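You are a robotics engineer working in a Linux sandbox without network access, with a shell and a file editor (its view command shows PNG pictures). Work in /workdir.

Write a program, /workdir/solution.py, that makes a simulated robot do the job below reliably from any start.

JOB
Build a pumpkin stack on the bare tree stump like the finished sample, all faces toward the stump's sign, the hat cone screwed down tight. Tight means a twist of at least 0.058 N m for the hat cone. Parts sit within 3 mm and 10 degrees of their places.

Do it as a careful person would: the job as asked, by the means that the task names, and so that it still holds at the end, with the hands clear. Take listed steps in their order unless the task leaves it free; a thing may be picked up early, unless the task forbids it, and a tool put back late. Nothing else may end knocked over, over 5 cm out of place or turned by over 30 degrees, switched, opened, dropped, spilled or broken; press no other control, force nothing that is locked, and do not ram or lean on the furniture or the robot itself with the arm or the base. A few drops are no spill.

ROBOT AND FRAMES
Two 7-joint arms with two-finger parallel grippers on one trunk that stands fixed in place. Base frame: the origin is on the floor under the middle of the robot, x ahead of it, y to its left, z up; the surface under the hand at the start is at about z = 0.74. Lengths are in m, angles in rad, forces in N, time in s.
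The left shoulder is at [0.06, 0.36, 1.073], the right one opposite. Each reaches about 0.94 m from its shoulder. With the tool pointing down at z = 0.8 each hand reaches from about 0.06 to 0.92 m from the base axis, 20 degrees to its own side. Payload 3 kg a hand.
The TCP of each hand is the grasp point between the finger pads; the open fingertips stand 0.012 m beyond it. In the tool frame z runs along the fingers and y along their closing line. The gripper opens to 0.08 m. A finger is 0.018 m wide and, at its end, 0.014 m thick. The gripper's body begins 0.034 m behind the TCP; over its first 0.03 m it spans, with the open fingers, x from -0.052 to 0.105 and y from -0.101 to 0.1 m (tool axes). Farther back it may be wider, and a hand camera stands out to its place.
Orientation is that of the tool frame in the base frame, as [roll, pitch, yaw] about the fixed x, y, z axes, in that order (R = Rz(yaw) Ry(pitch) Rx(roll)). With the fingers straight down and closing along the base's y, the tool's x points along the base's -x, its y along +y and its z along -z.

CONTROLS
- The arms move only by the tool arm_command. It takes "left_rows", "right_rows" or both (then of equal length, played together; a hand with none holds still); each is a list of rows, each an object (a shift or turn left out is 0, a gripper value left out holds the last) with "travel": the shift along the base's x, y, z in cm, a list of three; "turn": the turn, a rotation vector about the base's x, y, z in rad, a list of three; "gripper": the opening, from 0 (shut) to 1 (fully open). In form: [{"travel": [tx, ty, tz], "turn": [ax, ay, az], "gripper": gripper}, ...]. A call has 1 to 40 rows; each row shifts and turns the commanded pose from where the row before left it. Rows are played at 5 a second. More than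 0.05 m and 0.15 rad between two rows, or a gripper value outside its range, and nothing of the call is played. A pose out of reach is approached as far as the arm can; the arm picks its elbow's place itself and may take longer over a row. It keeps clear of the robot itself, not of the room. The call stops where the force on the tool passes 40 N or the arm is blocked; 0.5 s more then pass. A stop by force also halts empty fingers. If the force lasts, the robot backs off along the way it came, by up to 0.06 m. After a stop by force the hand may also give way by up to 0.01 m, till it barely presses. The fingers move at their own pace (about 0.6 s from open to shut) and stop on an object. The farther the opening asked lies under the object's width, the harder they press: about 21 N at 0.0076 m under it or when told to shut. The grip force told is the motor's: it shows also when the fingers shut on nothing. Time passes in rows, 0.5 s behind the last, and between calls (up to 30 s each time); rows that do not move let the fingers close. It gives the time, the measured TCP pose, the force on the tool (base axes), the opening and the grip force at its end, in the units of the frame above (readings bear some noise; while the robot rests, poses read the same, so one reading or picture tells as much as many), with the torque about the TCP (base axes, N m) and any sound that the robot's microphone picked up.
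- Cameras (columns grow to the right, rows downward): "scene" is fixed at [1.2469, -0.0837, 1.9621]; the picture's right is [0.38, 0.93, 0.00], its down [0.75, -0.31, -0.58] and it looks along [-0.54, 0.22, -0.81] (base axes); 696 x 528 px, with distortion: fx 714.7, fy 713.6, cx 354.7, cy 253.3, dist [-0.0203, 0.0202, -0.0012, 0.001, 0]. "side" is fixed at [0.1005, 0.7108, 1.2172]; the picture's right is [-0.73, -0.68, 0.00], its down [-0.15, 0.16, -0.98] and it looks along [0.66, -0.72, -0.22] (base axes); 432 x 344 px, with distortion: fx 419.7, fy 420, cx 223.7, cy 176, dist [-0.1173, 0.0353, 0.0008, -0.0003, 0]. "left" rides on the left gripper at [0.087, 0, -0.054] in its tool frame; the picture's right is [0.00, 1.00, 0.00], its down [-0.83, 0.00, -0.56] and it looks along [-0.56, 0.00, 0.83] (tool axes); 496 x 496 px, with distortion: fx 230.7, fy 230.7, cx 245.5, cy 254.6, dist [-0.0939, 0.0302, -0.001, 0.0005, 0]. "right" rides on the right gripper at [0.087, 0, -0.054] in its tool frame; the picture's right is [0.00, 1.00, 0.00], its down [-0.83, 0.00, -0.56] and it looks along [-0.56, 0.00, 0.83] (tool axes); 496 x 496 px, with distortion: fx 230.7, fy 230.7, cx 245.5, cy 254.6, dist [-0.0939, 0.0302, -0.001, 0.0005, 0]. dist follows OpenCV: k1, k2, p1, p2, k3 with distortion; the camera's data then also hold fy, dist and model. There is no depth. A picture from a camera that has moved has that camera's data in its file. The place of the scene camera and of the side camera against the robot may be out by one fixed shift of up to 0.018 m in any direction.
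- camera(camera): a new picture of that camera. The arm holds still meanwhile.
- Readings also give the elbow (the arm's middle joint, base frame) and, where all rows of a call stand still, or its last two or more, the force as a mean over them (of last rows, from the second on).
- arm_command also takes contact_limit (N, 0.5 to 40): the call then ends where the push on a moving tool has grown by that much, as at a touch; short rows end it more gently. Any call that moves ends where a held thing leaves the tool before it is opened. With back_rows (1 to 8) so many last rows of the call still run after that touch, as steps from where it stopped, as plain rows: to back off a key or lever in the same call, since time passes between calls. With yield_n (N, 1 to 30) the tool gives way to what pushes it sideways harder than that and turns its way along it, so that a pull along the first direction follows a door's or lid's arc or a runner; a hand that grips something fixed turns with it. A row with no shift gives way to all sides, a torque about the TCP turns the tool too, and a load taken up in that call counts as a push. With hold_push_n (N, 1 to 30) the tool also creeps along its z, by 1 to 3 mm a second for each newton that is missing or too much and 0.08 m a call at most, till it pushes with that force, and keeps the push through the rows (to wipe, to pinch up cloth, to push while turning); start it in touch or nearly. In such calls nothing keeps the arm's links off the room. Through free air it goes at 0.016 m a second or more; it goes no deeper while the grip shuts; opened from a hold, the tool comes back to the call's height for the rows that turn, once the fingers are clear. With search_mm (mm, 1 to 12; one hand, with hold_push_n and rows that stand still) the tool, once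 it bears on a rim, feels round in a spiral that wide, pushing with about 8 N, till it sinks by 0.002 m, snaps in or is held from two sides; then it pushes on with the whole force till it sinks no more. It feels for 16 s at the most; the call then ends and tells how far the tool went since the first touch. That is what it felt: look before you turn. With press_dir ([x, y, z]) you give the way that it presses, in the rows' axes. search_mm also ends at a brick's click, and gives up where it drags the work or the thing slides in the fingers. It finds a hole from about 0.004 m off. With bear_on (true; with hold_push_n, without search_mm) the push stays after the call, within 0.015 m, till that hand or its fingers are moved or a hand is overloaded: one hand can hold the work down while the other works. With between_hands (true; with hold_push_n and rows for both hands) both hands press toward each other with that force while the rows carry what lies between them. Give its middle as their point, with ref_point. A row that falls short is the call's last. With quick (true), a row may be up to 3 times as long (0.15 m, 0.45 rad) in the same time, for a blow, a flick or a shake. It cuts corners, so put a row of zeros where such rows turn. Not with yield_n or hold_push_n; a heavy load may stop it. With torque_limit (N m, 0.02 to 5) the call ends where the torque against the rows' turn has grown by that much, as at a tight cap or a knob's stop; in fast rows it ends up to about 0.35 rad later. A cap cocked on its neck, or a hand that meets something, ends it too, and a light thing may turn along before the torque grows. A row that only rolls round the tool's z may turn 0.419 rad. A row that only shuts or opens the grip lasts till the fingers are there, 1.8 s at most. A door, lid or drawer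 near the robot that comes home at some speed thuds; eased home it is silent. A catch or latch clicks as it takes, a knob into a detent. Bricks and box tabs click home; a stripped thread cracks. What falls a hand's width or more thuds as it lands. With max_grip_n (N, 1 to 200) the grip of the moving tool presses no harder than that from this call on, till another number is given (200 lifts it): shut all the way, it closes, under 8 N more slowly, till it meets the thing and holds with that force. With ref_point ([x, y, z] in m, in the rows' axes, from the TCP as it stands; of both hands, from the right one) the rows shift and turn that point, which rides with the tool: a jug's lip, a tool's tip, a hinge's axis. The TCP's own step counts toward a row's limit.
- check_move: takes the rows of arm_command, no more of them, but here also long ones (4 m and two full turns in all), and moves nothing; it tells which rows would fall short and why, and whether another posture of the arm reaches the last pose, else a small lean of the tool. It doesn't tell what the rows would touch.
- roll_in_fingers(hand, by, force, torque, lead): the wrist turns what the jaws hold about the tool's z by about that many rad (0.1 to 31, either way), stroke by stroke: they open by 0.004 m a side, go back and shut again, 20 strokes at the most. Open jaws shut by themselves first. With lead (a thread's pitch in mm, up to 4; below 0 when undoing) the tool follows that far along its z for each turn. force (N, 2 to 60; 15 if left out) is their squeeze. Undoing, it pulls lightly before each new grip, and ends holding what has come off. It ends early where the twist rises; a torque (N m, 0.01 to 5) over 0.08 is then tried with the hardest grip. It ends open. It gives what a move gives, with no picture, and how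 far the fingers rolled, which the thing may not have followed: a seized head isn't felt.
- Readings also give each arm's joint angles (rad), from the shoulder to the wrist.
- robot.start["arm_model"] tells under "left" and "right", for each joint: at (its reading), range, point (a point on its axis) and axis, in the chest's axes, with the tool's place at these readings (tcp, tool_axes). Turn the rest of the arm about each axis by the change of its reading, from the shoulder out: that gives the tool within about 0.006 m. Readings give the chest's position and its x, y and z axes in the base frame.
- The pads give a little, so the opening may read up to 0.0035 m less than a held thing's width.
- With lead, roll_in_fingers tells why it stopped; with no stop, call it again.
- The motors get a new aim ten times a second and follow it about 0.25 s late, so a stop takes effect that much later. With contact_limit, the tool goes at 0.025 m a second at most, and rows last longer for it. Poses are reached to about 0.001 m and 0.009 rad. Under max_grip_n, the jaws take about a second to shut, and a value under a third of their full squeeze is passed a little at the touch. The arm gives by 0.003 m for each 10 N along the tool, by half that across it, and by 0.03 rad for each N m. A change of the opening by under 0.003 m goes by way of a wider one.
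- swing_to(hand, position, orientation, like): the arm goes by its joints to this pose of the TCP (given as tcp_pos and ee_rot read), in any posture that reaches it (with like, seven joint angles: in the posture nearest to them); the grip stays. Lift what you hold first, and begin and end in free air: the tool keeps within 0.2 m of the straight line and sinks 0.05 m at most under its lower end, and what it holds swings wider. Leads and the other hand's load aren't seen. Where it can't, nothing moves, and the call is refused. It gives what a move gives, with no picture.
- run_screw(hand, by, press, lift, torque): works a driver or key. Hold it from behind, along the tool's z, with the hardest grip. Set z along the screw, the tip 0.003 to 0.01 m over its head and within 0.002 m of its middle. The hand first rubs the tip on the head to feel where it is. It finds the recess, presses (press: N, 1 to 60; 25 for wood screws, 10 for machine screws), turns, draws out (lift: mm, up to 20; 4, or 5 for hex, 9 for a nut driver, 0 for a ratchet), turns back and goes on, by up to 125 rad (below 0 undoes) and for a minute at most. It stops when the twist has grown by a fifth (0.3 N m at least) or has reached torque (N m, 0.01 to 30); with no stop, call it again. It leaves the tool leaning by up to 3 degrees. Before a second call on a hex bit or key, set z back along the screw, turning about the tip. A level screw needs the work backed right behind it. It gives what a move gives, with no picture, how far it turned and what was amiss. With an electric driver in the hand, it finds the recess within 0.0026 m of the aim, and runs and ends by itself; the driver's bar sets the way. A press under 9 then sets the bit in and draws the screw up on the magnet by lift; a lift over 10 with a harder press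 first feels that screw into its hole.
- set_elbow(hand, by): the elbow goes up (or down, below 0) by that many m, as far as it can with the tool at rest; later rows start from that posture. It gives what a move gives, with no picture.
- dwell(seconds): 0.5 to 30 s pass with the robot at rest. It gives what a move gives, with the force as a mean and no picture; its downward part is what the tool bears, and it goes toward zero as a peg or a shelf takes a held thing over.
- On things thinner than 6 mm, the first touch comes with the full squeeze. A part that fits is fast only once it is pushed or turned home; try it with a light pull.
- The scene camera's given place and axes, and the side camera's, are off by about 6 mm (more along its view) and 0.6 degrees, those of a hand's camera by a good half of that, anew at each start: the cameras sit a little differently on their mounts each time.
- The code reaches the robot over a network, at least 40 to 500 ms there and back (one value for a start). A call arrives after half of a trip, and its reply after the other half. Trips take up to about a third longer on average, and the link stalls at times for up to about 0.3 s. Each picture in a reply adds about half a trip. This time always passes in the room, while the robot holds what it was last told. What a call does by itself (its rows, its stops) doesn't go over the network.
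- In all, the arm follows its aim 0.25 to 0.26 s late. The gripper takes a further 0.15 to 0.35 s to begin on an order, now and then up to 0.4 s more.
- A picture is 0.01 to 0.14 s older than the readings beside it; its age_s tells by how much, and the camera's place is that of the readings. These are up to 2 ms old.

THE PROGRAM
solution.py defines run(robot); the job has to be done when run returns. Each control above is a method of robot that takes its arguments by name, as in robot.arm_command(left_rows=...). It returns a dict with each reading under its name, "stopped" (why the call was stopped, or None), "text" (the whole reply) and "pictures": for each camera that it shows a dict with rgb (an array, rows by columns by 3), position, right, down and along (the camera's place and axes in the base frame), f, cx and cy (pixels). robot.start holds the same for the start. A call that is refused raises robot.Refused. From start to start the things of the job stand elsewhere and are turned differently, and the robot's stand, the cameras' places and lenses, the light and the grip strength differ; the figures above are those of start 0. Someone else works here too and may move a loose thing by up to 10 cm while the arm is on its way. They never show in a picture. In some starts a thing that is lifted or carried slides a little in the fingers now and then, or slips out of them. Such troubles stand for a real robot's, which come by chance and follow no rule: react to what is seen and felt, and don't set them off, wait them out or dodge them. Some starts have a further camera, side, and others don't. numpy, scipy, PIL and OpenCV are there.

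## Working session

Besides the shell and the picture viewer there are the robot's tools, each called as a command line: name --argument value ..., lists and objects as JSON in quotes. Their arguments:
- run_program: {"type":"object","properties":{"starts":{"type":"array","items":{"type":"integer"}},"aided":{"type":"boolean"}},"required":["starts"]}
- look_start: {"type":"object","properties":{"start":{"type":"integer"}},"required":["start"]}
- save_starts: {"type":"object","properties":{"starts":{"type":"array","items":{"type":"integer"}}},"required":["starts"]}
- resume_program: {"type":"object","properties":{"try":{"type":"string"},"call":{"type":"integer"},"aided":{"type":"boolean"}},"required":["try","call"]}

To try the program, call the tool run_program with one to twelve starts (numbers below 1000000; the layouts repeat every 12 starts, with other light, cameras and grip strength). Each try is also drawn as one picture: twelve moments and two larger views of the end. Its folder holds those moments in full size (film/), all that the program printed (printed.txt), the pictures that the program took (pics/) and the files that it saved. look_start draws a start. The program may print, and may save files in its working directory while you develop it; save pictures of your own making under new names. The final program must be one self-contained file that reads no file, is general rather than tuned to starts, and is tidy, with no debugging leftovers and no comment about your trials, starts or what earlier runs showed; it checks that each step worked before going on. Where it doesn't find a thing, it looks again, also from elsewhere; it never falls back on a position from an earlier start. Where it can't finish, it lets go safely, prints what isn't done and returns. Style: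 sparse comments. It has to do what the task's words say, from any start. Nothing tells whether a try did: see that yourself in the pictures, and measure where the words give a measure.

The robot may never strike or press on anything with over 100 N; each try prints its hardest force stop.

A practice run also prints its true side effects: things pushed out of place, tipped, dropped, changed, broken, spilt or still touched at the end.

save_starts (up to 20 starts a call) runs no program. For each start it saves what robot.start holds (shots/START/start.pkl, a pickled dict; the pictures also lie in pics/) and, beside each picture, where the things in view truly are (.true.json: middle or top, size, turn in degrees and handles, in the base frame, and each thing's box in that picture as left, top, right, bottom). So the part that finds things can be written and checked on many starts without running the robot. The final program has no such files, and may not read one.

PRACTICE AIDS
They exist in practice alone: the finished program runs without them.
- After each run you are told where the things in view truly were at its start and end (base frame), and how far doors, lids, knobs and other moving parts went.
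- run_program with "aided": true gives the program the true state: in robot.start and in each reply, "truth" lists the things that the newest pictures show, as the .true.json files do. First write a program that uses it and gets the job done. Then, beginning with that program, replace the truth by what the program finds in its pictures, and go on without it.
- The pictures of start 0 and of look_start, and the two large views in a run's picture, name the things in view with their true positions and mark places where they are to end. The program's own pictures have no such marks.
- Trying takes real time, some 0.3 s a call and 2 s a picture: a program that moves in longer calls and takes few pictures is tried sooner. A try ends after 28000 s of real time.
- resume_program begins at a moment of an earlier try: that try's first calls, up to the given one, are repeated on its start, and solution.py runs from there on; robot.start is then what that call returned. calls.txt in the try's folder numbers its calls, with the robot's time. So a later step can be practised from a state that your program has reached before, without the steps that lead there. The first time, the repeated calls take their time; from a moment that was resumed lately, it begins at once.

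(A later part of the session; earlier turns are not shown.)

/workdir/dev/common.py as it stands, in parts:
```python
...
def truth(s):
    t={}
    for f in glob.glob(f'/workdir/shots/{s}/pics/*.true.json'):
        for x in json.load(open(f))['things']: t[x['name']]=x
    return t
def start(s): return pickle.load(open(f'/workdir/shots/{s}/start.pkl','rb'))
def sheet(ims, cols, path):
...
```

View /workdir/dev/a.png

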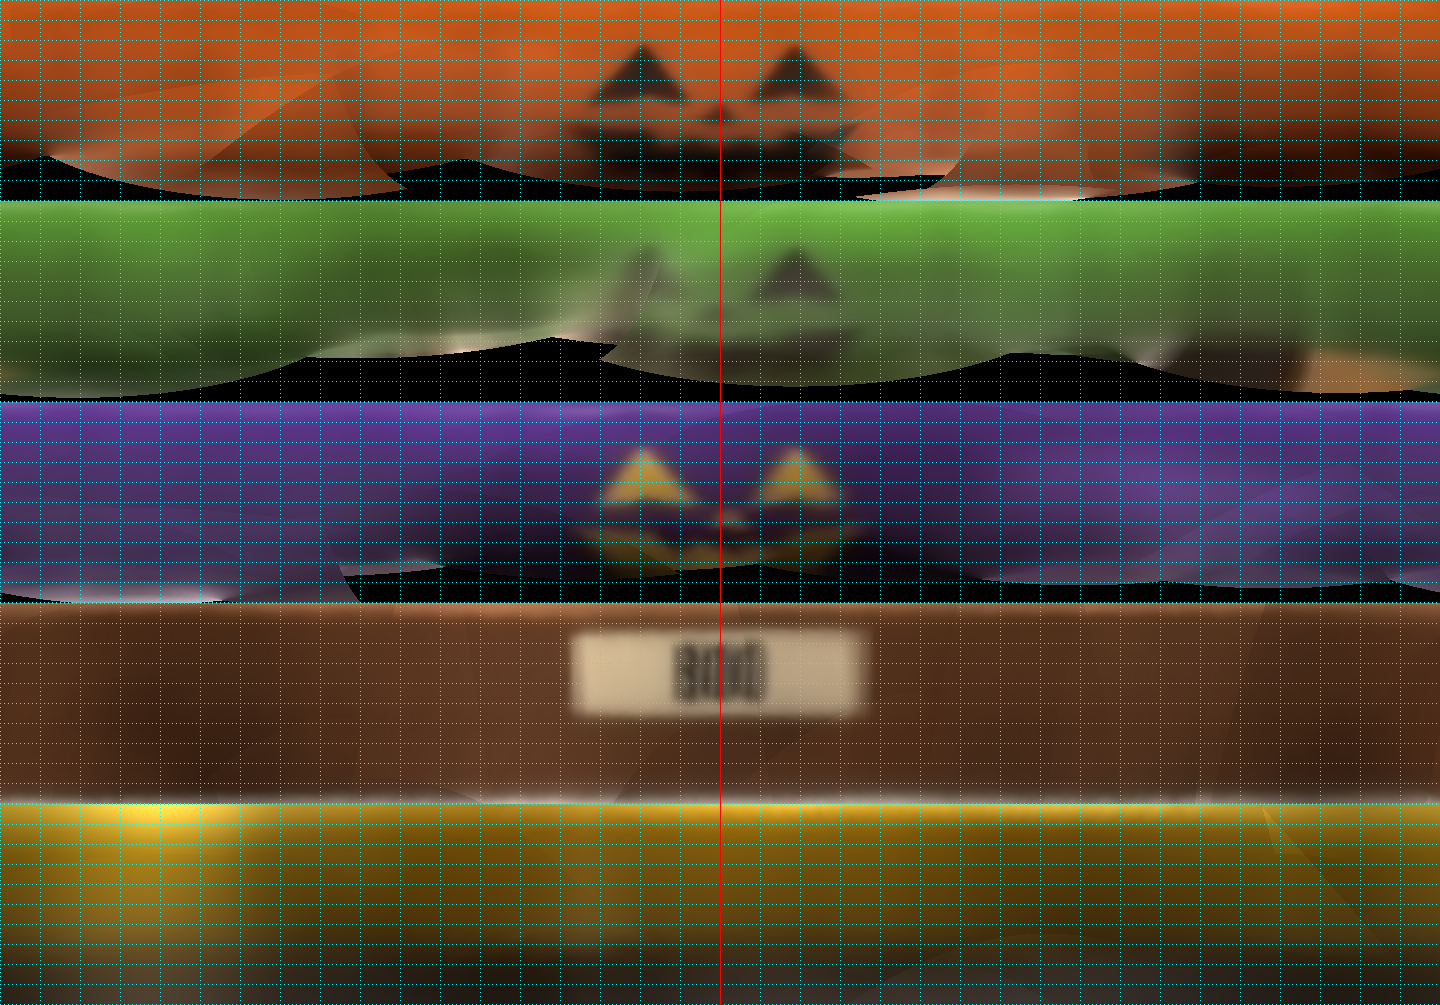

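```bash
cd /workdir; ls; ls dev runs shots; cat dev/motion.py
```

```text
dev
pics
runs
shots
solution.py
start0
dev:
a.png
b.png
c.png
col.py
common.py
data.py
head.py
motion.py
proto.py
proto2.py

runs:
002_start3
003_start3
004_start3
005_start3
006_start0
006_start1
006_start10
006_start11
006_start2
006_start3
006_start4
006_start5
006_start6
006_start7
006_start8
006_start9

shots:
0
1
10
11
2
3
4
5
6
7
8
9
import numpy as np
import cv2
from scipy.spatial.transform import Rotation as Rot

UP = np.array([0.0, 0.0, 1.0])
TAU = 2 * np.pi


def wrap(angle, period=TAU):
    return (angle + period / 2) % period - period / 2


def unit(v):
    return v / (np.linalg.norm(v, axis=-1, keepdims=True) + 1e-12)


def dot(a, b):
    return (a * b).sum(-1)


def heading(angle):
    return np.stack([np.cos(angle), np.sin(angle), np.zeros_like(angle)], -1)


def bearing(v):
    return np.arctan2(v[..., 1], v[..., 0])


def tool_axes(pose):
    out, lean = heading(pose[..., 3]), pose[..., 4:5]
    x = out * np.cos(lean) + UP * np.sin(lean)
    z = out * np.sin(lean) - UP * np.cos(lean)
    return np.stack([x, np.cross(z, x), z], -1)


class Arm:
    def __init__(self, robot, side):
        self.robot, self.side, self.state = robot, side, robot.start
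        model = robot.start["arm_model"][side]
        points, axes = np.array(model["point"]), np.array(model["axis"])
        self.shoulder = points[0] + robot.start["chest position"]
        self.mirror = np.sign(axes[0, 2])
        self.limits = np.array(model["range"])
        upper, fore = points[3] - points[0], points[4] - points[3]
        self.upper, self.fore = np.linalg.norm(upper), np.linalg.norm(fore)
        self.upper_kink = np.arccos(abs(unit(upper) @ axes[2]))
        self.fore_kink = np.arccos(abs(unit(fore) @ axes[4]))
        self.crank = np.linalg.norm(np.cross(points[6] - points[5], axes[6]))
        self.hand = abs((model["tcp"] - points[5]) @ axes[6])
        self.sync()

    def read(self, name):
        return np.array(self.state[f"{self.side}_{name}"])

    def frame(self):
        return self.read("tcp_pos"), Rot.from_euler("xyz", self.read("ee_rot")).as_matrix()

    def unwind(self, pose):
        pose = np.array(pose, float)
        middle = bearing(pose[..., :3] - self.shoulder) + np.pi - self.mirror * self.limits[6].mean()
        pose[..., 3] = middle + wrap(pose[..., 3] - middle)
        return pose

    def sync(self):
        at, self.axes = self.frame()
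        side = bearing(self.axes[:, 1]) + np.pi / 2
        self.pose = self.unwind([*at, side, np.arctan2(self.axes[2, 0], -self.axes[2, 2])])

    def posture(self, pose):
        axes = tool_axes(pose)
        z = axes[..., 2]
        flange = pose[..., :3] - self.hand * z - self.shoulder
        forearm = unit(flange)
        for _ in range(8):
            crank = unit(forearm - dot(forearm, z)[..., None] * z)
            wrist = flange - self.crank * crank
            span = np.linalg.norm(wrist, axis=-1)
            rise = np.arcsin(wrist[..., 2] / span)
            gap = self.upper**2 - self.fore**2
            lift = np.arccos(np.clip((span**2 + gap) / (2 * span * self.upper), -1, 1)) + self.upper_kink
            dip = np.arccos(np.clip((span**2 - gap) / (2 * span * self.fore), -1, 1)) + self.fore_kink
            out = heading(bearing(wrist))
            forearm = out * np.cos(rise - dip)[..., None] + UP * np.sin(rise - dip)[..., None]
        elbow_axis, wrist_axis = np.cross(UP, out), unit(np.cross(forearm, z))
        roll = np.arctan2(dot(np.cross(elbow_axis, wrist_axis), forearm), dot(elbow_axis, wrist_axis))
        spin = np.arctan2(dot(crank, axes[..., 1]), -dot(crank, axes[..., 0]))
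        level = bearing(pose[..., :3] - self.shoulder) + np.pi - pose[..., 3]
        spin = level + wrap(spin - level)
        m = self.mirror
        joints = np.stack([m * bearing(wrist), np.pi / 2 - rise - lift, 0 * span, lift + dip, m * roll,
                           np.arccos(dot(forearm, z)), m * spin], -1)
        return joints, self.upper + self.fore - span

    def reaches(self, pose, spare=0.008):
        joints, slack = self.posture(pose)
        inside = (joints > self.limits[:, 0] + 0.15) & (joints < self.limits[:, 1] - 0.15)
        return inside.all(-1) & (slack > spare) & (joints[..., 5] > 0.3)

    def drawn_in(self, pose):
        pose = np.array(pose, float)
        for _ in range(4):
            short = np.maximum(0.014 - self.posture(pose)[1], 0)
            pose[..., :3] -= heading(bearing(pose[..., :3] - self.shoulder)) * short[..., None]
        return pose

    def play(self, rows, **options):
        self.state = self.robot.arm_command(**{f"{self.side}_rows": rows}, **options)
        if self.state["stopped"] or "hold_push_n" in options:
            self.sync()
        return not self.state["stopped"]

    def move(self, *goals, step=0.035, **options):
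        rows = []
        for goal in goals:
            start, way = self.pose, np.array(goal, float) - self.pose
            count = int(max(np.linalg.norm(way[:3]) / step, np.linalg.norm(way[3:]) / 0.145)) + 1
            for k in range(count):
                self.pose = start + way * (k + 1) / count
                axes = tool_axes(self.pose)
                turn = Rot.from_matrix(axes @ self.axes.T).as_rotvec()
                self.axes = axes
                rows.append({"travel": list(way[:3] / count * 100), "turn": list(turn)})
        rows.append({"travel": [0, 0, 0]})
        return all(self.play(rows[k:k + 40], **options) for k in range(0, len(rows), 40))
```

```bash
cd /workdir; cat dev/common.py dev/data.py; cat dev/proto2.py; cat solution.py | head -150
```

```text
import json, glob, pickle, numpy as np, cv2
def truth(s):
    t={}
    for f in glob.glob(f'/workdir/shots/{s}/pics/*.true.json'):
        for x in json.load(open(f))['things']: t[x['name']]=x
    return t
def start(s): return pickle.load(open(f'/workdir/shots/{s}/start.pkl','rb'))
def sheet(ims, cols, path):
    h=max(i.shape[0] for i in ims); w=max(i.shape[1] for i in ims)
    rows=(len(ims)+cols-1)//cols
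    o=np.zeros((rows*h,cols*w,3),np.uint8)
    for k,i in enumerate(ims):
        if i.ndim==2: i=np.dstack([i]*3)
        o[k//cols*h:k//cols*h+i.shape[0],k%cols*w:k%cols*w+i.shape[1]]=i
    cv2.imwrite(path,o[...,::-1])
from common import *
NAMES={'bare tree stump':'stump','large pumpkin head':'orange','middle pumpkin head':'green','small pumpkin head':'purple','hat brim':'brim','hat cone':'cone','finished sample stack':'sample'}
def load(run):
    L=pickle.load(open(f'/workdir/runs/{run}/log.pkl','rb')); out=[]; T={}
    for t,r,*S in L:
        for x in r.get('truth',[]):
            if x['name'] in NAMES: T.setdefault(NAMES[x['name']],x)
    for t,r,*S in L:
        seen={NAMES[x['name']]:x for x in r.get('truth',[]) if x['name'] in NAMES}
        T={**T,**seen}
        out.append((t,r['pictures'],{n:(np.r_[x['centre'][:2],x['foot_top_z'][0]],np.radians(x['yaw']-90)) for n,x in T.items()},S[0] if S else None,set(seen)))
    return out
import proto
from proto import *
def ball(R,h,t):
    u=np.sin(np.linspace(-1,1,15)*1.4)/np.sin(1.4); e=proto.CUR[0]
    return lathe(zip(R*(1-(1-t)*abs(u)**e),h/2+h/2*u))
sh0=proto.shapes; proto.CUR=[2.5]
def shapes(n,D): proto.CUR[0]=D['e']; return sh0(n,D)
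proto.ball=ball; proto.shapes=shapes
D.update(sb=.0497,st=.0426,pw=.0078,ur=.003,uh=.157,oR=.0275,ot=.65,gt=.65,pt=.65,hole=.0087,bhole=.0087,br=.0148,cR2=.014,e=2.5,bt=.004)
free=[k for k in D if k not in('sh','oh','gh','pH','bh')]
src=open('proto.py').read(); 
exec(src[src.index('def solve'):src.index("if __name__")].replace('    return D','    return D,X,Vs,use'),proto.__dict__)
R=[proto.solve(f'006_start{s}',D,free) for s in (0,2,3,4,6,7,9,10,11)]
print({k:(round(np.median([r[0][k] for r in R]),5),round(np.std([r[0][k] for r in R]),5)) for k in D}.__repr__().replace('np.float64',''))
rows=[]
for n,Rr,h in (('orange',.0275,.04),('green',.0237,.034),('purple',.0198,.029),('stump',.05,.03),('brim',.0148,.014)):
    A,U=np.meshgrid(np.radians(np.arange(-180,180,0.25)),np.linspace(1,-1,201))
    r=Rr*(1-.35*abs(U)**2.8); dr=-Rr*.35*2.8*abs(U)**1.8*np.sign(U)/(h/2)
    if n=='stump': r=.0462-.0035*U; dr=-.0035/.015+0*U
    if n=='brim': r=Rr+0*U; dr=0*U
    P=heading(A)*r[...,None]+UP*(h/2+h/2*U)[...,None]; N=unit(heading(A)-UP*dr[...,None])
    acc=0;W=1e-9
    for d,X,Vs,use in R:
        for i,m in use:
            if m!=n: continue
            v=Vs[i]; Q=world(P,X[n]); M=world(N,X[n])-X[n][:3]; uv=v.proj(Q).astype(np.float32)
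            w=np.maximum(dot(M,unit(v.at-Q))-0.25,0)**2/np.linalg.norm(v.at-X[n][:3])**3*((uv>0).all(-1)&(uv[...,0]<495)&(uv[...,1]<415)&((uv[...,1]<305)|(abs(uv[...,0]-246)<72)))
            acc=acc+cv2.remap(v.rgb,uv[...,0],uv[...,1],cv2.INTER_LINEAR)*w[...,None]; W=W+w[...,None]
    im=np.clip(acc/W*1.6,0,255).astype(np.uint8); im[::20,::4]=(0,255,255); im[::4,::40]=(0,255,255); im[:,720]=(255,0,0); rows.append(im)
sheet(rows,1,'a.png')
import numpy as np
import cv2
from scipy.spatial.transform import Rotation as Rot

UP = np.array([0.0, 0.0, 1.0])
TAU = 2 * np.pi


def wrap(angle, period=TAU):
    return (angle + period / 2) % period - period / 2


def unit(v):
    return v / (np.linalg.norm(v, axis=-1, keepdims=True) + 1e-12)


def dot(a, b):
    return (a * b).sum(-1)


def heading(angle):
    return np.stack([np.cos(angle), np.sin(angle), np.zeros_like(angle)], -1)


def bearing(v):
    return np.arctan2(v[..., 1], v[..., 0])


def tool_axes(pose):
    out, lean = heading(pose[..., 3]), pose[..., 4:5]
    x = out * np.cos(lean) + UP * np.sin(lean)
    z = out * np.sin(lean) - UP * np.cos(lean)
    return np.stack([x, np.cross(z, x), z], -1)


class Arm:
    def __init__(self, robot, side):
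        self.robot, self.side, self.state = robot, side, robot.start
        model = robot.start["arm_model"][side]
        points, axes = np.array(model["point"]), np.array(model["axis"])
        self.shoulder = points[0] + robot.start["chest position"]
        self.mirror = np.sign(axes[0, 2])
        self.limits = np.array(model["range"])
        upper, fore = points[3] - points[0], points[4] - points[3]
        self.upper, self.fore = np.linalg.norm(upper), np.linalg.norm(fore)
        self.upper_kink = np.arccos(abs(unit(upper) @ axes[2]))
        self.fore_kink = np.arccos(abs(unit(fore) @ axes[4]))
        self.crank = np.linalg.norm(points[6] - points[5])
        self.hand = np.linalg.norm(model["tcp"] - points[6])
        self.sync()

    def read(self, name):
        return np.array(self.state[f"{self.side}_{name}"])

    def frame(self):
        return self.read("tcp_pos"), Rot.from_euler("xyz", self.read("ee_rot")).as_matrix()

    def unwind(self, pose):
        pose = np.array(pose, float)
        middle = bearing(pose[..., :3] - self.shoulder) + np.pi - self.mirror * self.limits[6].mean()
        pose[..., 3] = middle + wrap(pose[..., 3] - middle)
        return pose

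    def sync(self):
        at, self.axes = self.frame()
        side = bearing(self.axes[:, 1]) + np.pi / 2
        self.pose = self.unwind([*at, side, np.arctan2(self.axes[2, 0], -self.axes[2, 2])])

    def posture(self, pose):
        axes = tool_axes(pose)
        z = axes[..., 2]
        flange = pose[..., :3] - self.hand * z - self.shoulder
        forearm = unit(flange)
        for _ in range(8):
            crank = unit(forearm - dot(forearm, z)[..., None] * z)
            wrist = flange - self.crank * crank
            span = np.linalg.norm(wrist, axis=-1)
            rise = np.arcsin(wrist[..., 2] / span)
            gap = self.upper**2 - self.fore**2
            lift = np.arccos(np.clip((span**2 + gap) / (2 * span * self.upper), -1, 1)) + self.upper_kink
            dip = np.arccos(np.clip((span**2 - gap) / (2 * span * self.fore), -1, 1)) + self.fore_kink
            out = heading(bearing(wrist))
            forearm = out * np.cos(rise - dip)[..., None] + UP * np.sin(rise - dip)[..., None]
        elbow_axis, wrist_axis = np.cross(UP, out), unit(np.cross(forearm, z))
        roll = np.arctan2(dot(np.cross(elbow_axis, wrist_axis), forearm), dot(elbow_axis, wrist_axis))
        spin = np.arctan2(dot(crank, axes[..., 1]), -dot(crank, axes[..., 0]))
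        level = bearing(pose[..., :3] - self.shoulder) + np.pi - pose[..., 3]
        spin = level + wrap(spin - level)
        m = self.mirror
        joints = np.stack([m * bearing(wrist), np.pi / 2 - rise - lift, 0 * span, lift + dip, m * roll,
                           np.arccos(dot(forearm, z)), m * spin], -1)
        return joints, self.upper + self.fore - span

    def reaches(self, pose, spare=0.008):
        joints, slack = self.posture(pose)
        inside = (joints > self.limits[:, 0] + 0.15) & (joints < self.limits[:, 1] - 0.15)
        return inside.all(-1) & (slack > spare) & (joints[..., 5] > 0.3)

    def drawn_in(self, pose):
        pose = np.array(pose, float)
        for _ in range(4):
            short = np.maximum(0.014 - self.posture(pose)[1], 0)
            pose[..., :3] -= heading(bearing(pose[..., :3] - self.shoulder)) * short[..., None]
        return pose

    def play(self, rows, **options):
        self.state = self.robot.arm_command(**{f"{self.side}_rows": rows}, **options)
        if self.state["stopped"] or "hold_push_n" in options:
            self.sync()
        return not self.state["stopped"]

    def move(self, *goals, step=0.035, **options):
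        rows = []
        for goal in goals:
            start, way = self.pose, np.array(goal, float) - self.pose
            count = int(max(np.linalg.norm(way[:3]) / step, np.linalg.norm(way[3:]) / 0.145)) + 1
            for k in range(count):
                self.pose = start + way * (k + 1) / count
                axes = tool_axes(self.pose)
                turn = Rot.from_matrix(axes @ self.axes.T).as_rotvec()
                self.axes = axes
                rows.append({"travel": list(way[:3] / count * 100), "turn": list(turn)})
        rows.append({"travel": [0, 0, 0]})
        return all(self.play(rows[k:k + 40], **options) for k in range(0, len(rows), 40))
import pickle
def run(robot):
    T={t['name']:t for t in robot.start['truth']}
    st=np.array(T['bare tree stump']['centre'])
    arms=sorted([Arm(robot,'left'),Arm(robot,'right')],key=lambda a:np.linalg.norm(a.shoulder-st))
    a,b=arms; log=[('start',robot.start,robot.start)]
    b.move(b.unwind([0.36,b.shoulder[1]*1.1,1.25,np.pi,0]))
    def pic(tag,cam=None):
        r=robot.camera(camera=cam or a.side); log.append((tag,r,a.state)); T.update({t['name']:t for t in r['truth']})
        print(tag,np.round(a.pose,3),np.round((a.frame()[0]-a.pose[:3])*1e3,1),np.round(a.posture(a.pose)[0],2),np.round(a.read('joint angles'),2),a.state['stopped'])
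    names=['large pumpkin head','middle pumpkin head','small pumpkin head','hat brim','hat cone']
    c=np.mean([T[n]['centre'] for n in names[:3] if n in T]+[st],0)
    be=bearing(c-a.shoulder)
    a.move(a.drawn_in(a.unwind([c[0],c[1],1.2,be+np.pi,0.2]))); pic('over')
    a.move(a.drawn_in(a.unwind([*(c-0.08*heading(be))[:2],1.16,be+np.pi,-0.15]))); pic('over')
    a.move(a.drawn_in(a.unwind([c[0],c[1],1.16,be+np.pi-a.mirror*1.3,0.3]))); pic('over')
    st=np.array(T['bare tree stump']['centre']); be=bearing(st-a.shoulder)
    for d in (-1.6,0,1.6,3.1):
        a.move(a.drawn_in(a.unwind([st[0],st[1],1.10,be+np.pi+a.mirror*d,0]))); pic('stump')
    for k,n in enumerate(names):
        p=np.array(T[n]['centre']); be=bearing(p-a.shoulder)
        obs=[np.array(T[m]['centre']) for m in ('bare tree stump','finished sample stack') if m in T]
        best=None
        for d in np.linspace(-1.6,3.2,17):
            P=a.drawn_in(a.unwind([p[0],p[1],1.11,be+np.pi+a.mirror*d,0])); R=tool_axes(P)
            cl=0.05
```

```bash
cd /workdir; cat dev/proto.py; cat dev/col.py; sed -n 150,200p solution.py; ls runs/006_start0 runs/006_start0/pics | head -60
```

```text
from motion import *
from scipy.optimize import least_squares
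from data import *
def lathe(profile,count=60):
    a=np.linspace(0,TAU,count,endpoint=False)
    return np.concatenate([heading(a)*r+UP*z for r,z in profile])
def square(w,*zs): return np.array([[x*w/2,y*w/2,z] for z in zs for x in(-1,1) for y in(-1,1)])
DARK=(-.35,-.35,-.3)
D=dict(sb=.05,st=.046,sh=.03,pw=.007,ph=.145,ur=.0025,uh=.158,oR=.0272,ot=.55,gR=.0235,gt=.55,pR=.0197,pt=.55,oh=.04,gh=.034,pH=.029,hole=.008,bR=.028,bt=.003,br=.0145,bh=.014,bhole=.008,cR=.0145,cR2=.0145,ch=.012,ct=.0015,cH=.05)
def ball(R,h,t):
    a=np.linspace(-1,1,15)*np.arccos(t)
    return lathe(zip(R*np.cos(a),h/2+h/2*np.sin(a)/np.sin(a[-1])))
def shapes(n,D):
    if n=='stump': return [(lathe([(D['sb'],0),(D['st'],D['sh'])]),DARK),(lathe([(D['st'],D['sh'])]),(1,0,-1)),(square(D['pw'],D['sh'],D['ph']),DARK),(lathe([(D['ur'],D['ph']),(D['ur'],D['uh'])]),None)]
    if n=='orange': return [(ball(D['oR'],D['oh'],D['ot']),(1,-.7,-.3)),(square(D['hole'],D['oh']),(-.6,-.3,-.1))]
    if n=='green': return [(ball(D['gR'],D['gh'],D['gt']),(-.6,1.2,-.6)),(square(D['hole'],D['gh']),DARK)]
    if n=='purple': return [(ball(D['pR'],D['pH'],D['pt']),(.2,-1,.8)),(square(D['hole'],D['pH']),DARK)]
    if n=='brim': return [(lathe([(D['bR'],0),(D['bR'],D['bt'])]),DARK),(lathe([(D['br'],D['bt']),(D['br'],D['bh'])]),(.6,.4,-1)),(square(D['bhole'],D['bh']),(-.5,-.5,.5))]
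    if n=='cone': return [(lathe([(D['cR'],0),(D['cR2'],D['ch']),(D['ct'],D['cH'])]),DARK)]
class V:
    def __init__(s,p):
        s.p=p; s.rgb=cv2.GaussianBlur(p['rgb'].astype(np.float32),(0,0),0.5); s.at0=np.array(p['position']); s.ax0=Rot.from_matrix(np.c_[p['right'],p['down'],p['along']]).as_matrix(); s.set(np.zeros(6))
    def set(s,o): s.at=s.at0+s.ax0@o[:3]; s.ax=s.ax0@Rot.from_rotvec(o[3:]).as_matrix()
    def proj(s,P):
        q=(P-s.at)@s.ax; z=np.maximum(q[...,2],0.005); x,y=q[...,0]/z,q[...,1]/z; k1,k2,p1,p2,k3=s.p['dist']; r=x*x+y*y; d=1+r*(k1+r*(k2+r*k3))
        return np.stack([(x*d+2*p1*x*y+p2*(r+2*x*x))*s.p['f']+s.p['cx'],(y*d+p1*(r+2*y*y)+2*p2*x*y)*s.p['fy']+s.p['cy']],-1)
def hull(uv): return cv2.convexHull(uv.astype(np.float32),returnPoints=False)[:,0]
def inside(poly,uv,m):
    e=np.roll(poly,-1,0)-poly; n=unit(np.c_[e[:,1],-e[:,0]])
    return (uv@n.T-dot(poly,n)).max(1)<m
def world(pts,x): return pts@Rot.from_euler('z',x[3]).as_matrix().T+x[:3]
def meas(v,n,x,D,rng):
    sh=shapes(n,D); U=[np.clip(v.proj(world(p,x)),-3000,3000) for p,f in sh]; H=[hull(u) for u in U]; out=[]
    for k,((p,f),u,h) in enumerate(zip(sh,U,H)):
        if len(h)<3: continue
        poly=u[h]; e=np.roll(poly,-1,0)-poly; l=np.linalg.norm(e,axis=1); c=np.r_[0,np.cumsum(l)]
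        s=np.arange(0.7,c[-1],max(1.5,c[-1]/80)); i=np.searchsorted(c,s)-1; t=(s-c[i])/l[i]
        a,b=h[i],np.roll(h,-1)[i]; P=world(p[a]*(1-t[:,None])+p[b]*t[:,None],x); uv=v.proj(P); nr=unit(np.c_[e[i,1],-e[i,0]])
        ok=(uv>6).all(1)&(uv[:,0]<490)&(uv[:,1]<415)&((uv[:,1]<305)|(abs(uv[:,0]-246)<72))
        if len(p)<10: ok&=np.minimum(t,1-t)*l[i]>1.5
        for j in range(k+1,len(sh)):
            if len(H[j])>2: ok&=~inside(U[j][H[j]],uv,2.5)
        if not ok.any(): continue
        T=np.arange(-rng-1.5,rng+1.6,0.5); g=(uv[:,None]+nr[:,None]*T[:,None]).astype(np.float32)
        prof=cv2.remap(v.rgb,g[...,0],g[...,1],cv2.INTER_CUBIC,borderMode=cv2.BORDER_REPLICATE)
        d=prof[:,:-4]-prof[:,4:]; d=d@np.array(f) if f else np.linalg.norm(d,axis=2)/1.7; T=T[2:-2]
        j=np.argmax(d[:,1:-1]*np.exp(-.5*(T[1:-1]/rng)**2),1)+1; r=np.arange(len(j)); y0,y1,y2=d[r,j-1],d[r,j],d[r,j+1]
        off=T[j]+0.25*np.clip((y0-y2)/np.minimum(y0-2*y1+y2,-1e-6),-3,3)
        ok&=y1>6
        out.append((k,a[ok],b[ok],t[ok],(uv+nr*off[:,None])[ok],nr[ok]))
    return out
def resid(v,sh,x,M): return [dot(v.proj(world(sh[k][0][a]*(1-t[:,None])+sh[k][0][b]*t[:,None],x))-uv,nr) for k,a,b,t,uv,nr in M]
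def solve(run,D,free,draw=False):
    L=load(run); L=[l for l in L if l[0]!='start']; Vs=[V(list(l[1].values())[0]) for l in L]
    N=['stump','orange','green','purple','brim','cone']; T=L[-1][2]
    X={n:np.r_[T[n][0],T[n][1]] for n in N}; off=np.zeros(6); z=0.88; D=dict(D)
    use=[(i,n) for i,l in enumerate(L) for n in N if n in l[4] and np.allclose(l[2][n][0],T[n][0],atol=.0011)]
    for it,rng in enumerate((8,5,3,2,2)):
        fr=free if it>1 else []
        M=[(i,n,meas(Vs[i],n,X[n],D,rng)) for i,n in use if it>0 or np.linalg.norm(Vs[i].at-X[n][:3])>0.2]
        def un(p):
            for v in Vs: v.set(p[:6])
            return {n:np.r_[p[7+3*k:9+3*k],p[6],p[9+3*k]] for k,n in enumerate(N)},{**D,**dict(zip(fr,p[25:]))}
        def f(p):
            X,d=un(p); sh={n:shapes(n,d) for n in N}
            return np.concatenate([r for i,n,m in M for r in resid(Vs[i],sh[n],X[n],m)])
        p=np.r_[off,z,np.concatenate([X[n][[0,1,3]] for n in N]),[D[k] for k in fr]]
        r=f(p); J=np.stack([(f(p+1e-5*e)-r)/1e-5 for e in np.eye(len(p))],1); dp=0*p
        for q in range(8):
            w=1/(1+((r+J@dp)/(0.25*rng))**2); dp=-np.linalg.solve(J.T@(J*w[:,None])+np.eye(len(p))*10,J.T@(w*r))
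        p=p+dp; X,D=un(p); off=p[:6]; z=p[6]
    r=f(p)
    print(run,np.round(off*1e3,1),round(z,4),'mad',np.round(np.median(abs(r)),2),*[np.round(np.r_[(X[n][:2]-T[n][0][:2])*1e3,np.degrees(X[n][3]-T[n][1])],1) for n in N])
    if draw:
        ims=[]
        for i,n,m in sorted(M,key=lambda a:np.linalg.norm(Vs[a[0]].at-X[a[1]][:3])):
            if sum(len(q[1]) for q in m)<70 or sum(a==n for a,b in ims)>=2: continue
            v=Vs[i]; U=[v.proj(world(p,X[n])) for p,f in shapes(n,D)]; al=np.concatenate(U); lo=al.min(0)-8; S=500/(np.ptp(al,axis=0).max()+16)
            im=cv2.warpAffine(v.p['rgb'],np.c_[np.eye(2)*S,-lo*S],(500,500),flags=cv2.INTER_CUBIC); im=(255*(im/255)**.6).astype(np.uint8)
            for u in U: cv2.polylines(im,[((u[hull(u)]-lo)*S).round().astype(np.int32)],True,(0,255,255))
            for q in m:
                for u in q[4]: cv2.circle(im,tuple(((u-lo)*S).round().astype(int)),1,(255,0,0),-1)
            ims.append((n,im))
        sheet([b for a,b in ims],4,'a.png')
    return D
if __name__=='__main__':
    free=[k for k in D]
    R=[solve(f'006_start{s}',D,free,s==11) for s in (0,2,3,4,6,7,9,10,11)]
    print({k:(round(np.median([r[k] for r in R]),5),round(np.std([r[k] for r in R]),5)) for k in D}.__repr__().replace('np.float64',''))
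from data import *
def proj(p,P):
    q=(P-p['position'])@np.c_[p['right'],p['down'],p['along']]
    K=np.array([[p['f'],0,p['cx']],[0,p['fy'],p['cy']],[0,0,1]])
    uv=cv2.projectPoints(q.reshape(-1,1,3),np.zeros(3),np.zeros(3),K,p['dist'])[0][:,0]
    uv[q[:,2]<0.02]=-9
    return uv
def balance(rgb):
    f=rgb[::3,::3].reshape(-1,3).astype(np.float32); hi=f.max(1); lo=f.min(1)
    ok=(hi<250)&(lo>0.7*hi)
    f=f[ok]; w=np.median(f[f.sum(1)>=np.percentile(f.sum(1),70)],0)
    return w.mean()/w
D={}
for s in range(12):
    for t,pics,T,S,seen in load(f'006_start{s}'):
        for cam,p in pics.items():
            g=balance(p['rgb']); im=cv2.GaussianBlur(p['rgb'].astype(np.float32),(0,0),0.7)
            if t=='start' and s<4: print(s,cam,np.round(g,2))
            for cl,n,r,z in (('orange','orange',.018,.036),('green','green',.016,.031),('purple','purple',.013,.026),('yellow','brim',.010,.014),('tan','stump',.039,.03),('bark','stump',.049,.005),('dark','cone',.005,.02),('disc','brim',.023,.003),('table','cone',.03,0)):
                if n not in seen: continue
                c=T[n][0]; d=p['position']-c; a=np.arctan2(d[1],d[0])+np.linspace(-1,1,7)
                if cl=='bark' and d[2]>1.2*np.hypot(*d[:2]): continue
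                uv=proj(p,c+np.c_[r*np.cos(a),r*np.sin(a),z+0*a]).round().astype(int)
                H,W=im.shape[:2]; H=305 if cam in('left','right') else H
                if (uv<0).any() or (uv[:,0]>=W).any() or (uv[:,1]>=H).any(): continue
                v=np.median(im[uv[:,1],uv[:,0]],0)
                D.setdefault(cl,[]).append(np.r_[v,v*g])
for cl,v in D.items():
    v=np.array(v,np.float32)
    for k in (0,3):
        h=cv2.cvtColor(v[None,:,k:k+3].copy(),cv2.COLOR_RGB2HSV)[0]
        print(cl,len(v),*[np.round(np.percentile(h[:,i],[1,5,50,95,99]),2 if i==1 else 0).tolist() for i in range(3)])
            cl=0.05
            for o in obs:
                q=(o-P[:3])@R
                for lo,hi in (((-.055,-.105),(.05,.105)),((0,-.025),(.11,.025))):
                    cl=min(cl,np.linalg.norm(np.maximum(0,np.maximum(lo-q[:2],q[:2]-hi))))
            if 'finished sample stack' in T:
                s=T['finished sample stack']; nrm=heading(np.radians(s['yaw']+90))
                for cx,cy in ((-.055,-.105),(-.055,.105),(.05,.105),(.05,-.105),(.11,0)):
                    cl=min(cl,0.075-(P[:3]+R@[cx,cy,0]-s['centre'])@nrm)
            sc=cl-0.002*abs(P[3]-a.pose[3])
            if best is None or sc>best[0]: best=(sc,cl,P)
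        _,cl,P=best
        a.move(P); pic(n+' high')
        if cl>0.012 and np.allclose(T['bare tree stump']['centre'],obs[0],atol=0.003):
            a.move(P-[0,0,0.15,0,0]); pic(n+' low'); a.move(P)
    pickle.dump(log,open('log.pkl','wb'))
runs/006_start0:
calls.txt
film
film.png
log.pkl
pics
printed.txt
solution.py

runs/006_start0/pics:
000_left.json
000_left.png
000_right.json
000_right.png
000_scene.json
000_scene.png
000_side.json
000_side.png
004_left.json
004_left.png
006_left.json
006_left.png
009_left.json
009_left.png
011_left.json
011_left.png
014_left.json
014_left.png
016_left.json
016_left.png
019_left.json
019_left.png
021_left.json
021_left.png
023_left.json
023_left.png
028_left.json
028_left.png
030_left.json
030_left.png
034_left.json
034_left.png
036_left.json
036_left.png
040_left.json
040_left.png
042_left.json
042_left.png
046_left.json
046_left.png
048_left.json
048_left.png
```

```bash
cd /workdir/dev; python -c "
from common import *
ims=[start(s)['pictures']['scene']['rgb'] for s in range(12)]
sheet([cv2.resize(i,None,fx=.72,fy=.72,interpolation=cv2.INTER_AREA) for i in ims],4,'a.png')
for s in range(12):
    t=truth(s); print(s,list(start(s)['pictures']))
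    print('  ',[(k[:12],np.round(v['centre'][:2],3).tolist(),round(v['yaw'])) for k,v in t.items() if any(w in k for w in ('stump','pumpkin','hat','sample'))])
print(list(truth(0)))
print({k:v for k,v in start(0)['pictures']['left'].items() if k!='rgb'})
"
```

```text
0 ['scene', 'right', 'left', 'side']
   [('bare tree st', [0.744, 0.213], -123), ('large pumpki', [0.902, 0.217], -137), ('middle pumpk', [0.673, 0.132], 96), ('small pumpki', [0.65, 0.343], -156), ('hat brim', [0.589, 0.278], -142), ('hat cone', [0.822, 0.123], 122)]
1 ['scene', 'right', 'left', 'side']
   [('bare tree st', [0.737, 0.268], -47), ('large pumpki', [0.658, 0.344], -113), ('middle pumpk', [0.783, 0.113], 137), ('small pumpki', [0.729, 0.057], -132), ('hat brim', [0.633, 0.191], -12), ('hat cone', [0.884, 0.297], -84)]
2 ['scene', 'right', 'left', 'side']
   [('bare tree st', [0.481, -0.368], -122), ('large pumpki', [0.592, -0.214], 106), ('middle pumpk', [0.464, -0.477], -179), ('small pumpki', [0.659, -0.393], 174), ('hat brim', [0.467, -0.215], 146), ('hat cone', [0.552, -0.475], -179), ('finished sam', [0.705, -0.275], -90)]
3 ['scene', 'right', 'left', 'side']
   [('bare tree st', [0.565, -0.363], -82), ('large pumpki', [0.572, -0.22], -88), ('middle pumpk', [0.652, -0.257], 139), ('small pumpki', [0.466, -0.392], -125), ('hat brim', [0.556, -0.477], -175), ('hat cone', [0.7, -0.415], -19), ('finished sam', [0.755, -0.275], -90)]
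4 ['scene', 'right', 'left', 'side']
   [('bare tree st', [0.638, 0.159], -128), ('large pumpki', [0.636, 0.362], -135), ('middle pumpk', [0.734, 0.044], 38), ('small pumpki', [0.83, 0.145], -35), ('hat brim', [0.716, 0.258], -142), ('hat cone', [0.903, 0.235], 37), ('finished sam', [0.764, 0.375], -45)]
5 ['scene', 'right', 'left', 'side']
   [('bare tree st', [0.541, -0.318], -81), ('large pumpki', [0.577, -0.169], -65), ('middle pumpk', [0.45, -0.433], -32), ('small pumpki', [0.451, -0.171], 180), ('hat brim', [0.57, -0.428], -72), ('hat cone', [0.443, -0.231], -36)]
6 ['scene', 'right', 'left', 'side']
   [('bare tree st', [0.629, 0.159], -99), ('large pumpki', [0.836, 0.228], -173), ('middle pumpk', [0.668, 0.369], -135), ('small pumpki', [0.704, 0.268], 20), ('hat brim', [0.782, 0.112], 104), ('hat cone', [0.922, 0.301], 116), ('finished sam', [0.799, 0.41], -45)]
7 ['scene', 'right', 'left', 'side']
   [('bare tree st', [0.646, 0.158], 87), ('large pumpki', [0.566, 0.267], 89), ('middle pumpk', [0.776, 0.102], -24), ('small pumpki', [0.753, 0.21], 62), ('hat brim', [0.83, 0.271], -51), ('hat cone', [0.918, 0.249], -28), ('finished sam', [0.764, 0.375], -45)]
8 ['scene', 'right', 'left', 'side']
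   [('bare tree st', [0.851, 0.274], -22), ('large pumpki', [0.649, 0.371], -42), ('middle pumpk', [0.648, 0.269], -53), ('small pumpki', [0.595, 0.317], -29), ('hat brim', [0.789, 0.173], -136), ('hat cone', [0.716, 0.394], 126), ('finished sam', [0.834, 0.445], -45)]
9 ['scene', 'right', 'left', 'side']
   [('bare tree st', [0.746, 0.257], -48), ('large pumpki', [0.65, 0.349], -126), ('middle pumpk', [0.727, 0.115], 108), ('small pumpki', [0.585, 0.263], -100), ('hat brim', [0.879, 0.319], -125), ('hat cone', [0.809, 0.175], 46), ('finished sam', [0.764, 0.445], -45)]
10 ['scene', 'right', 'left', 'side']
   [('bare tree st', [0.529, -0.333], 82), ('large pumpki', [0.567, -0.219], -48), ('middle pumpk', [0.655, -0.32], 172), ('small pumpki', [0.46, -0.225], 168), ('hat brim', [0.674, -0.437], 85), ('hat cone', [0.658, -0.253], 5), ('finished sam', [0.755, -0.225], -90)]
11 ['scene', 'right', 'left', 'side']
   [('bare tree st', [0.514, -0.337], 91), ('large pumpki', [0.433, -0.206], 30), ('middle pumpk', [0.554, -0.237], -172), ('small pumpki', [0.689, -0.399], 30), ('hat brim', [0.496, -0.436], -2), ('hat cone', [0.424, -0.279], 7), ('finished sam', [0.705, -0.225], -90)]
['bare tree stump', 'large pumpkin head', 'middle pumpkin head', 'small pumpkin head', 'hat brim', 'hat cone', 'notebook', 'folded green t-shirt']
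{'position': array([0.3336, 0.3013, 1.2594]), 'right': array([-1.2e-03,  1.0e+00,  3.0e-04]), 'down': array([0.8267, 0.0009, 0.5626]), 'along': array([ 5.626e-01,  8.000e-04, -8.267e-01]), 'f': 230.7, 'cx': 245.5, 'cy': 254.6, 'fy': 230.7, 'dist': array([-0.0939,  0.0302, -0.001 ,  0.0005,  0.    ]), 'model': 'radial', 'age_s': 0.11}
```

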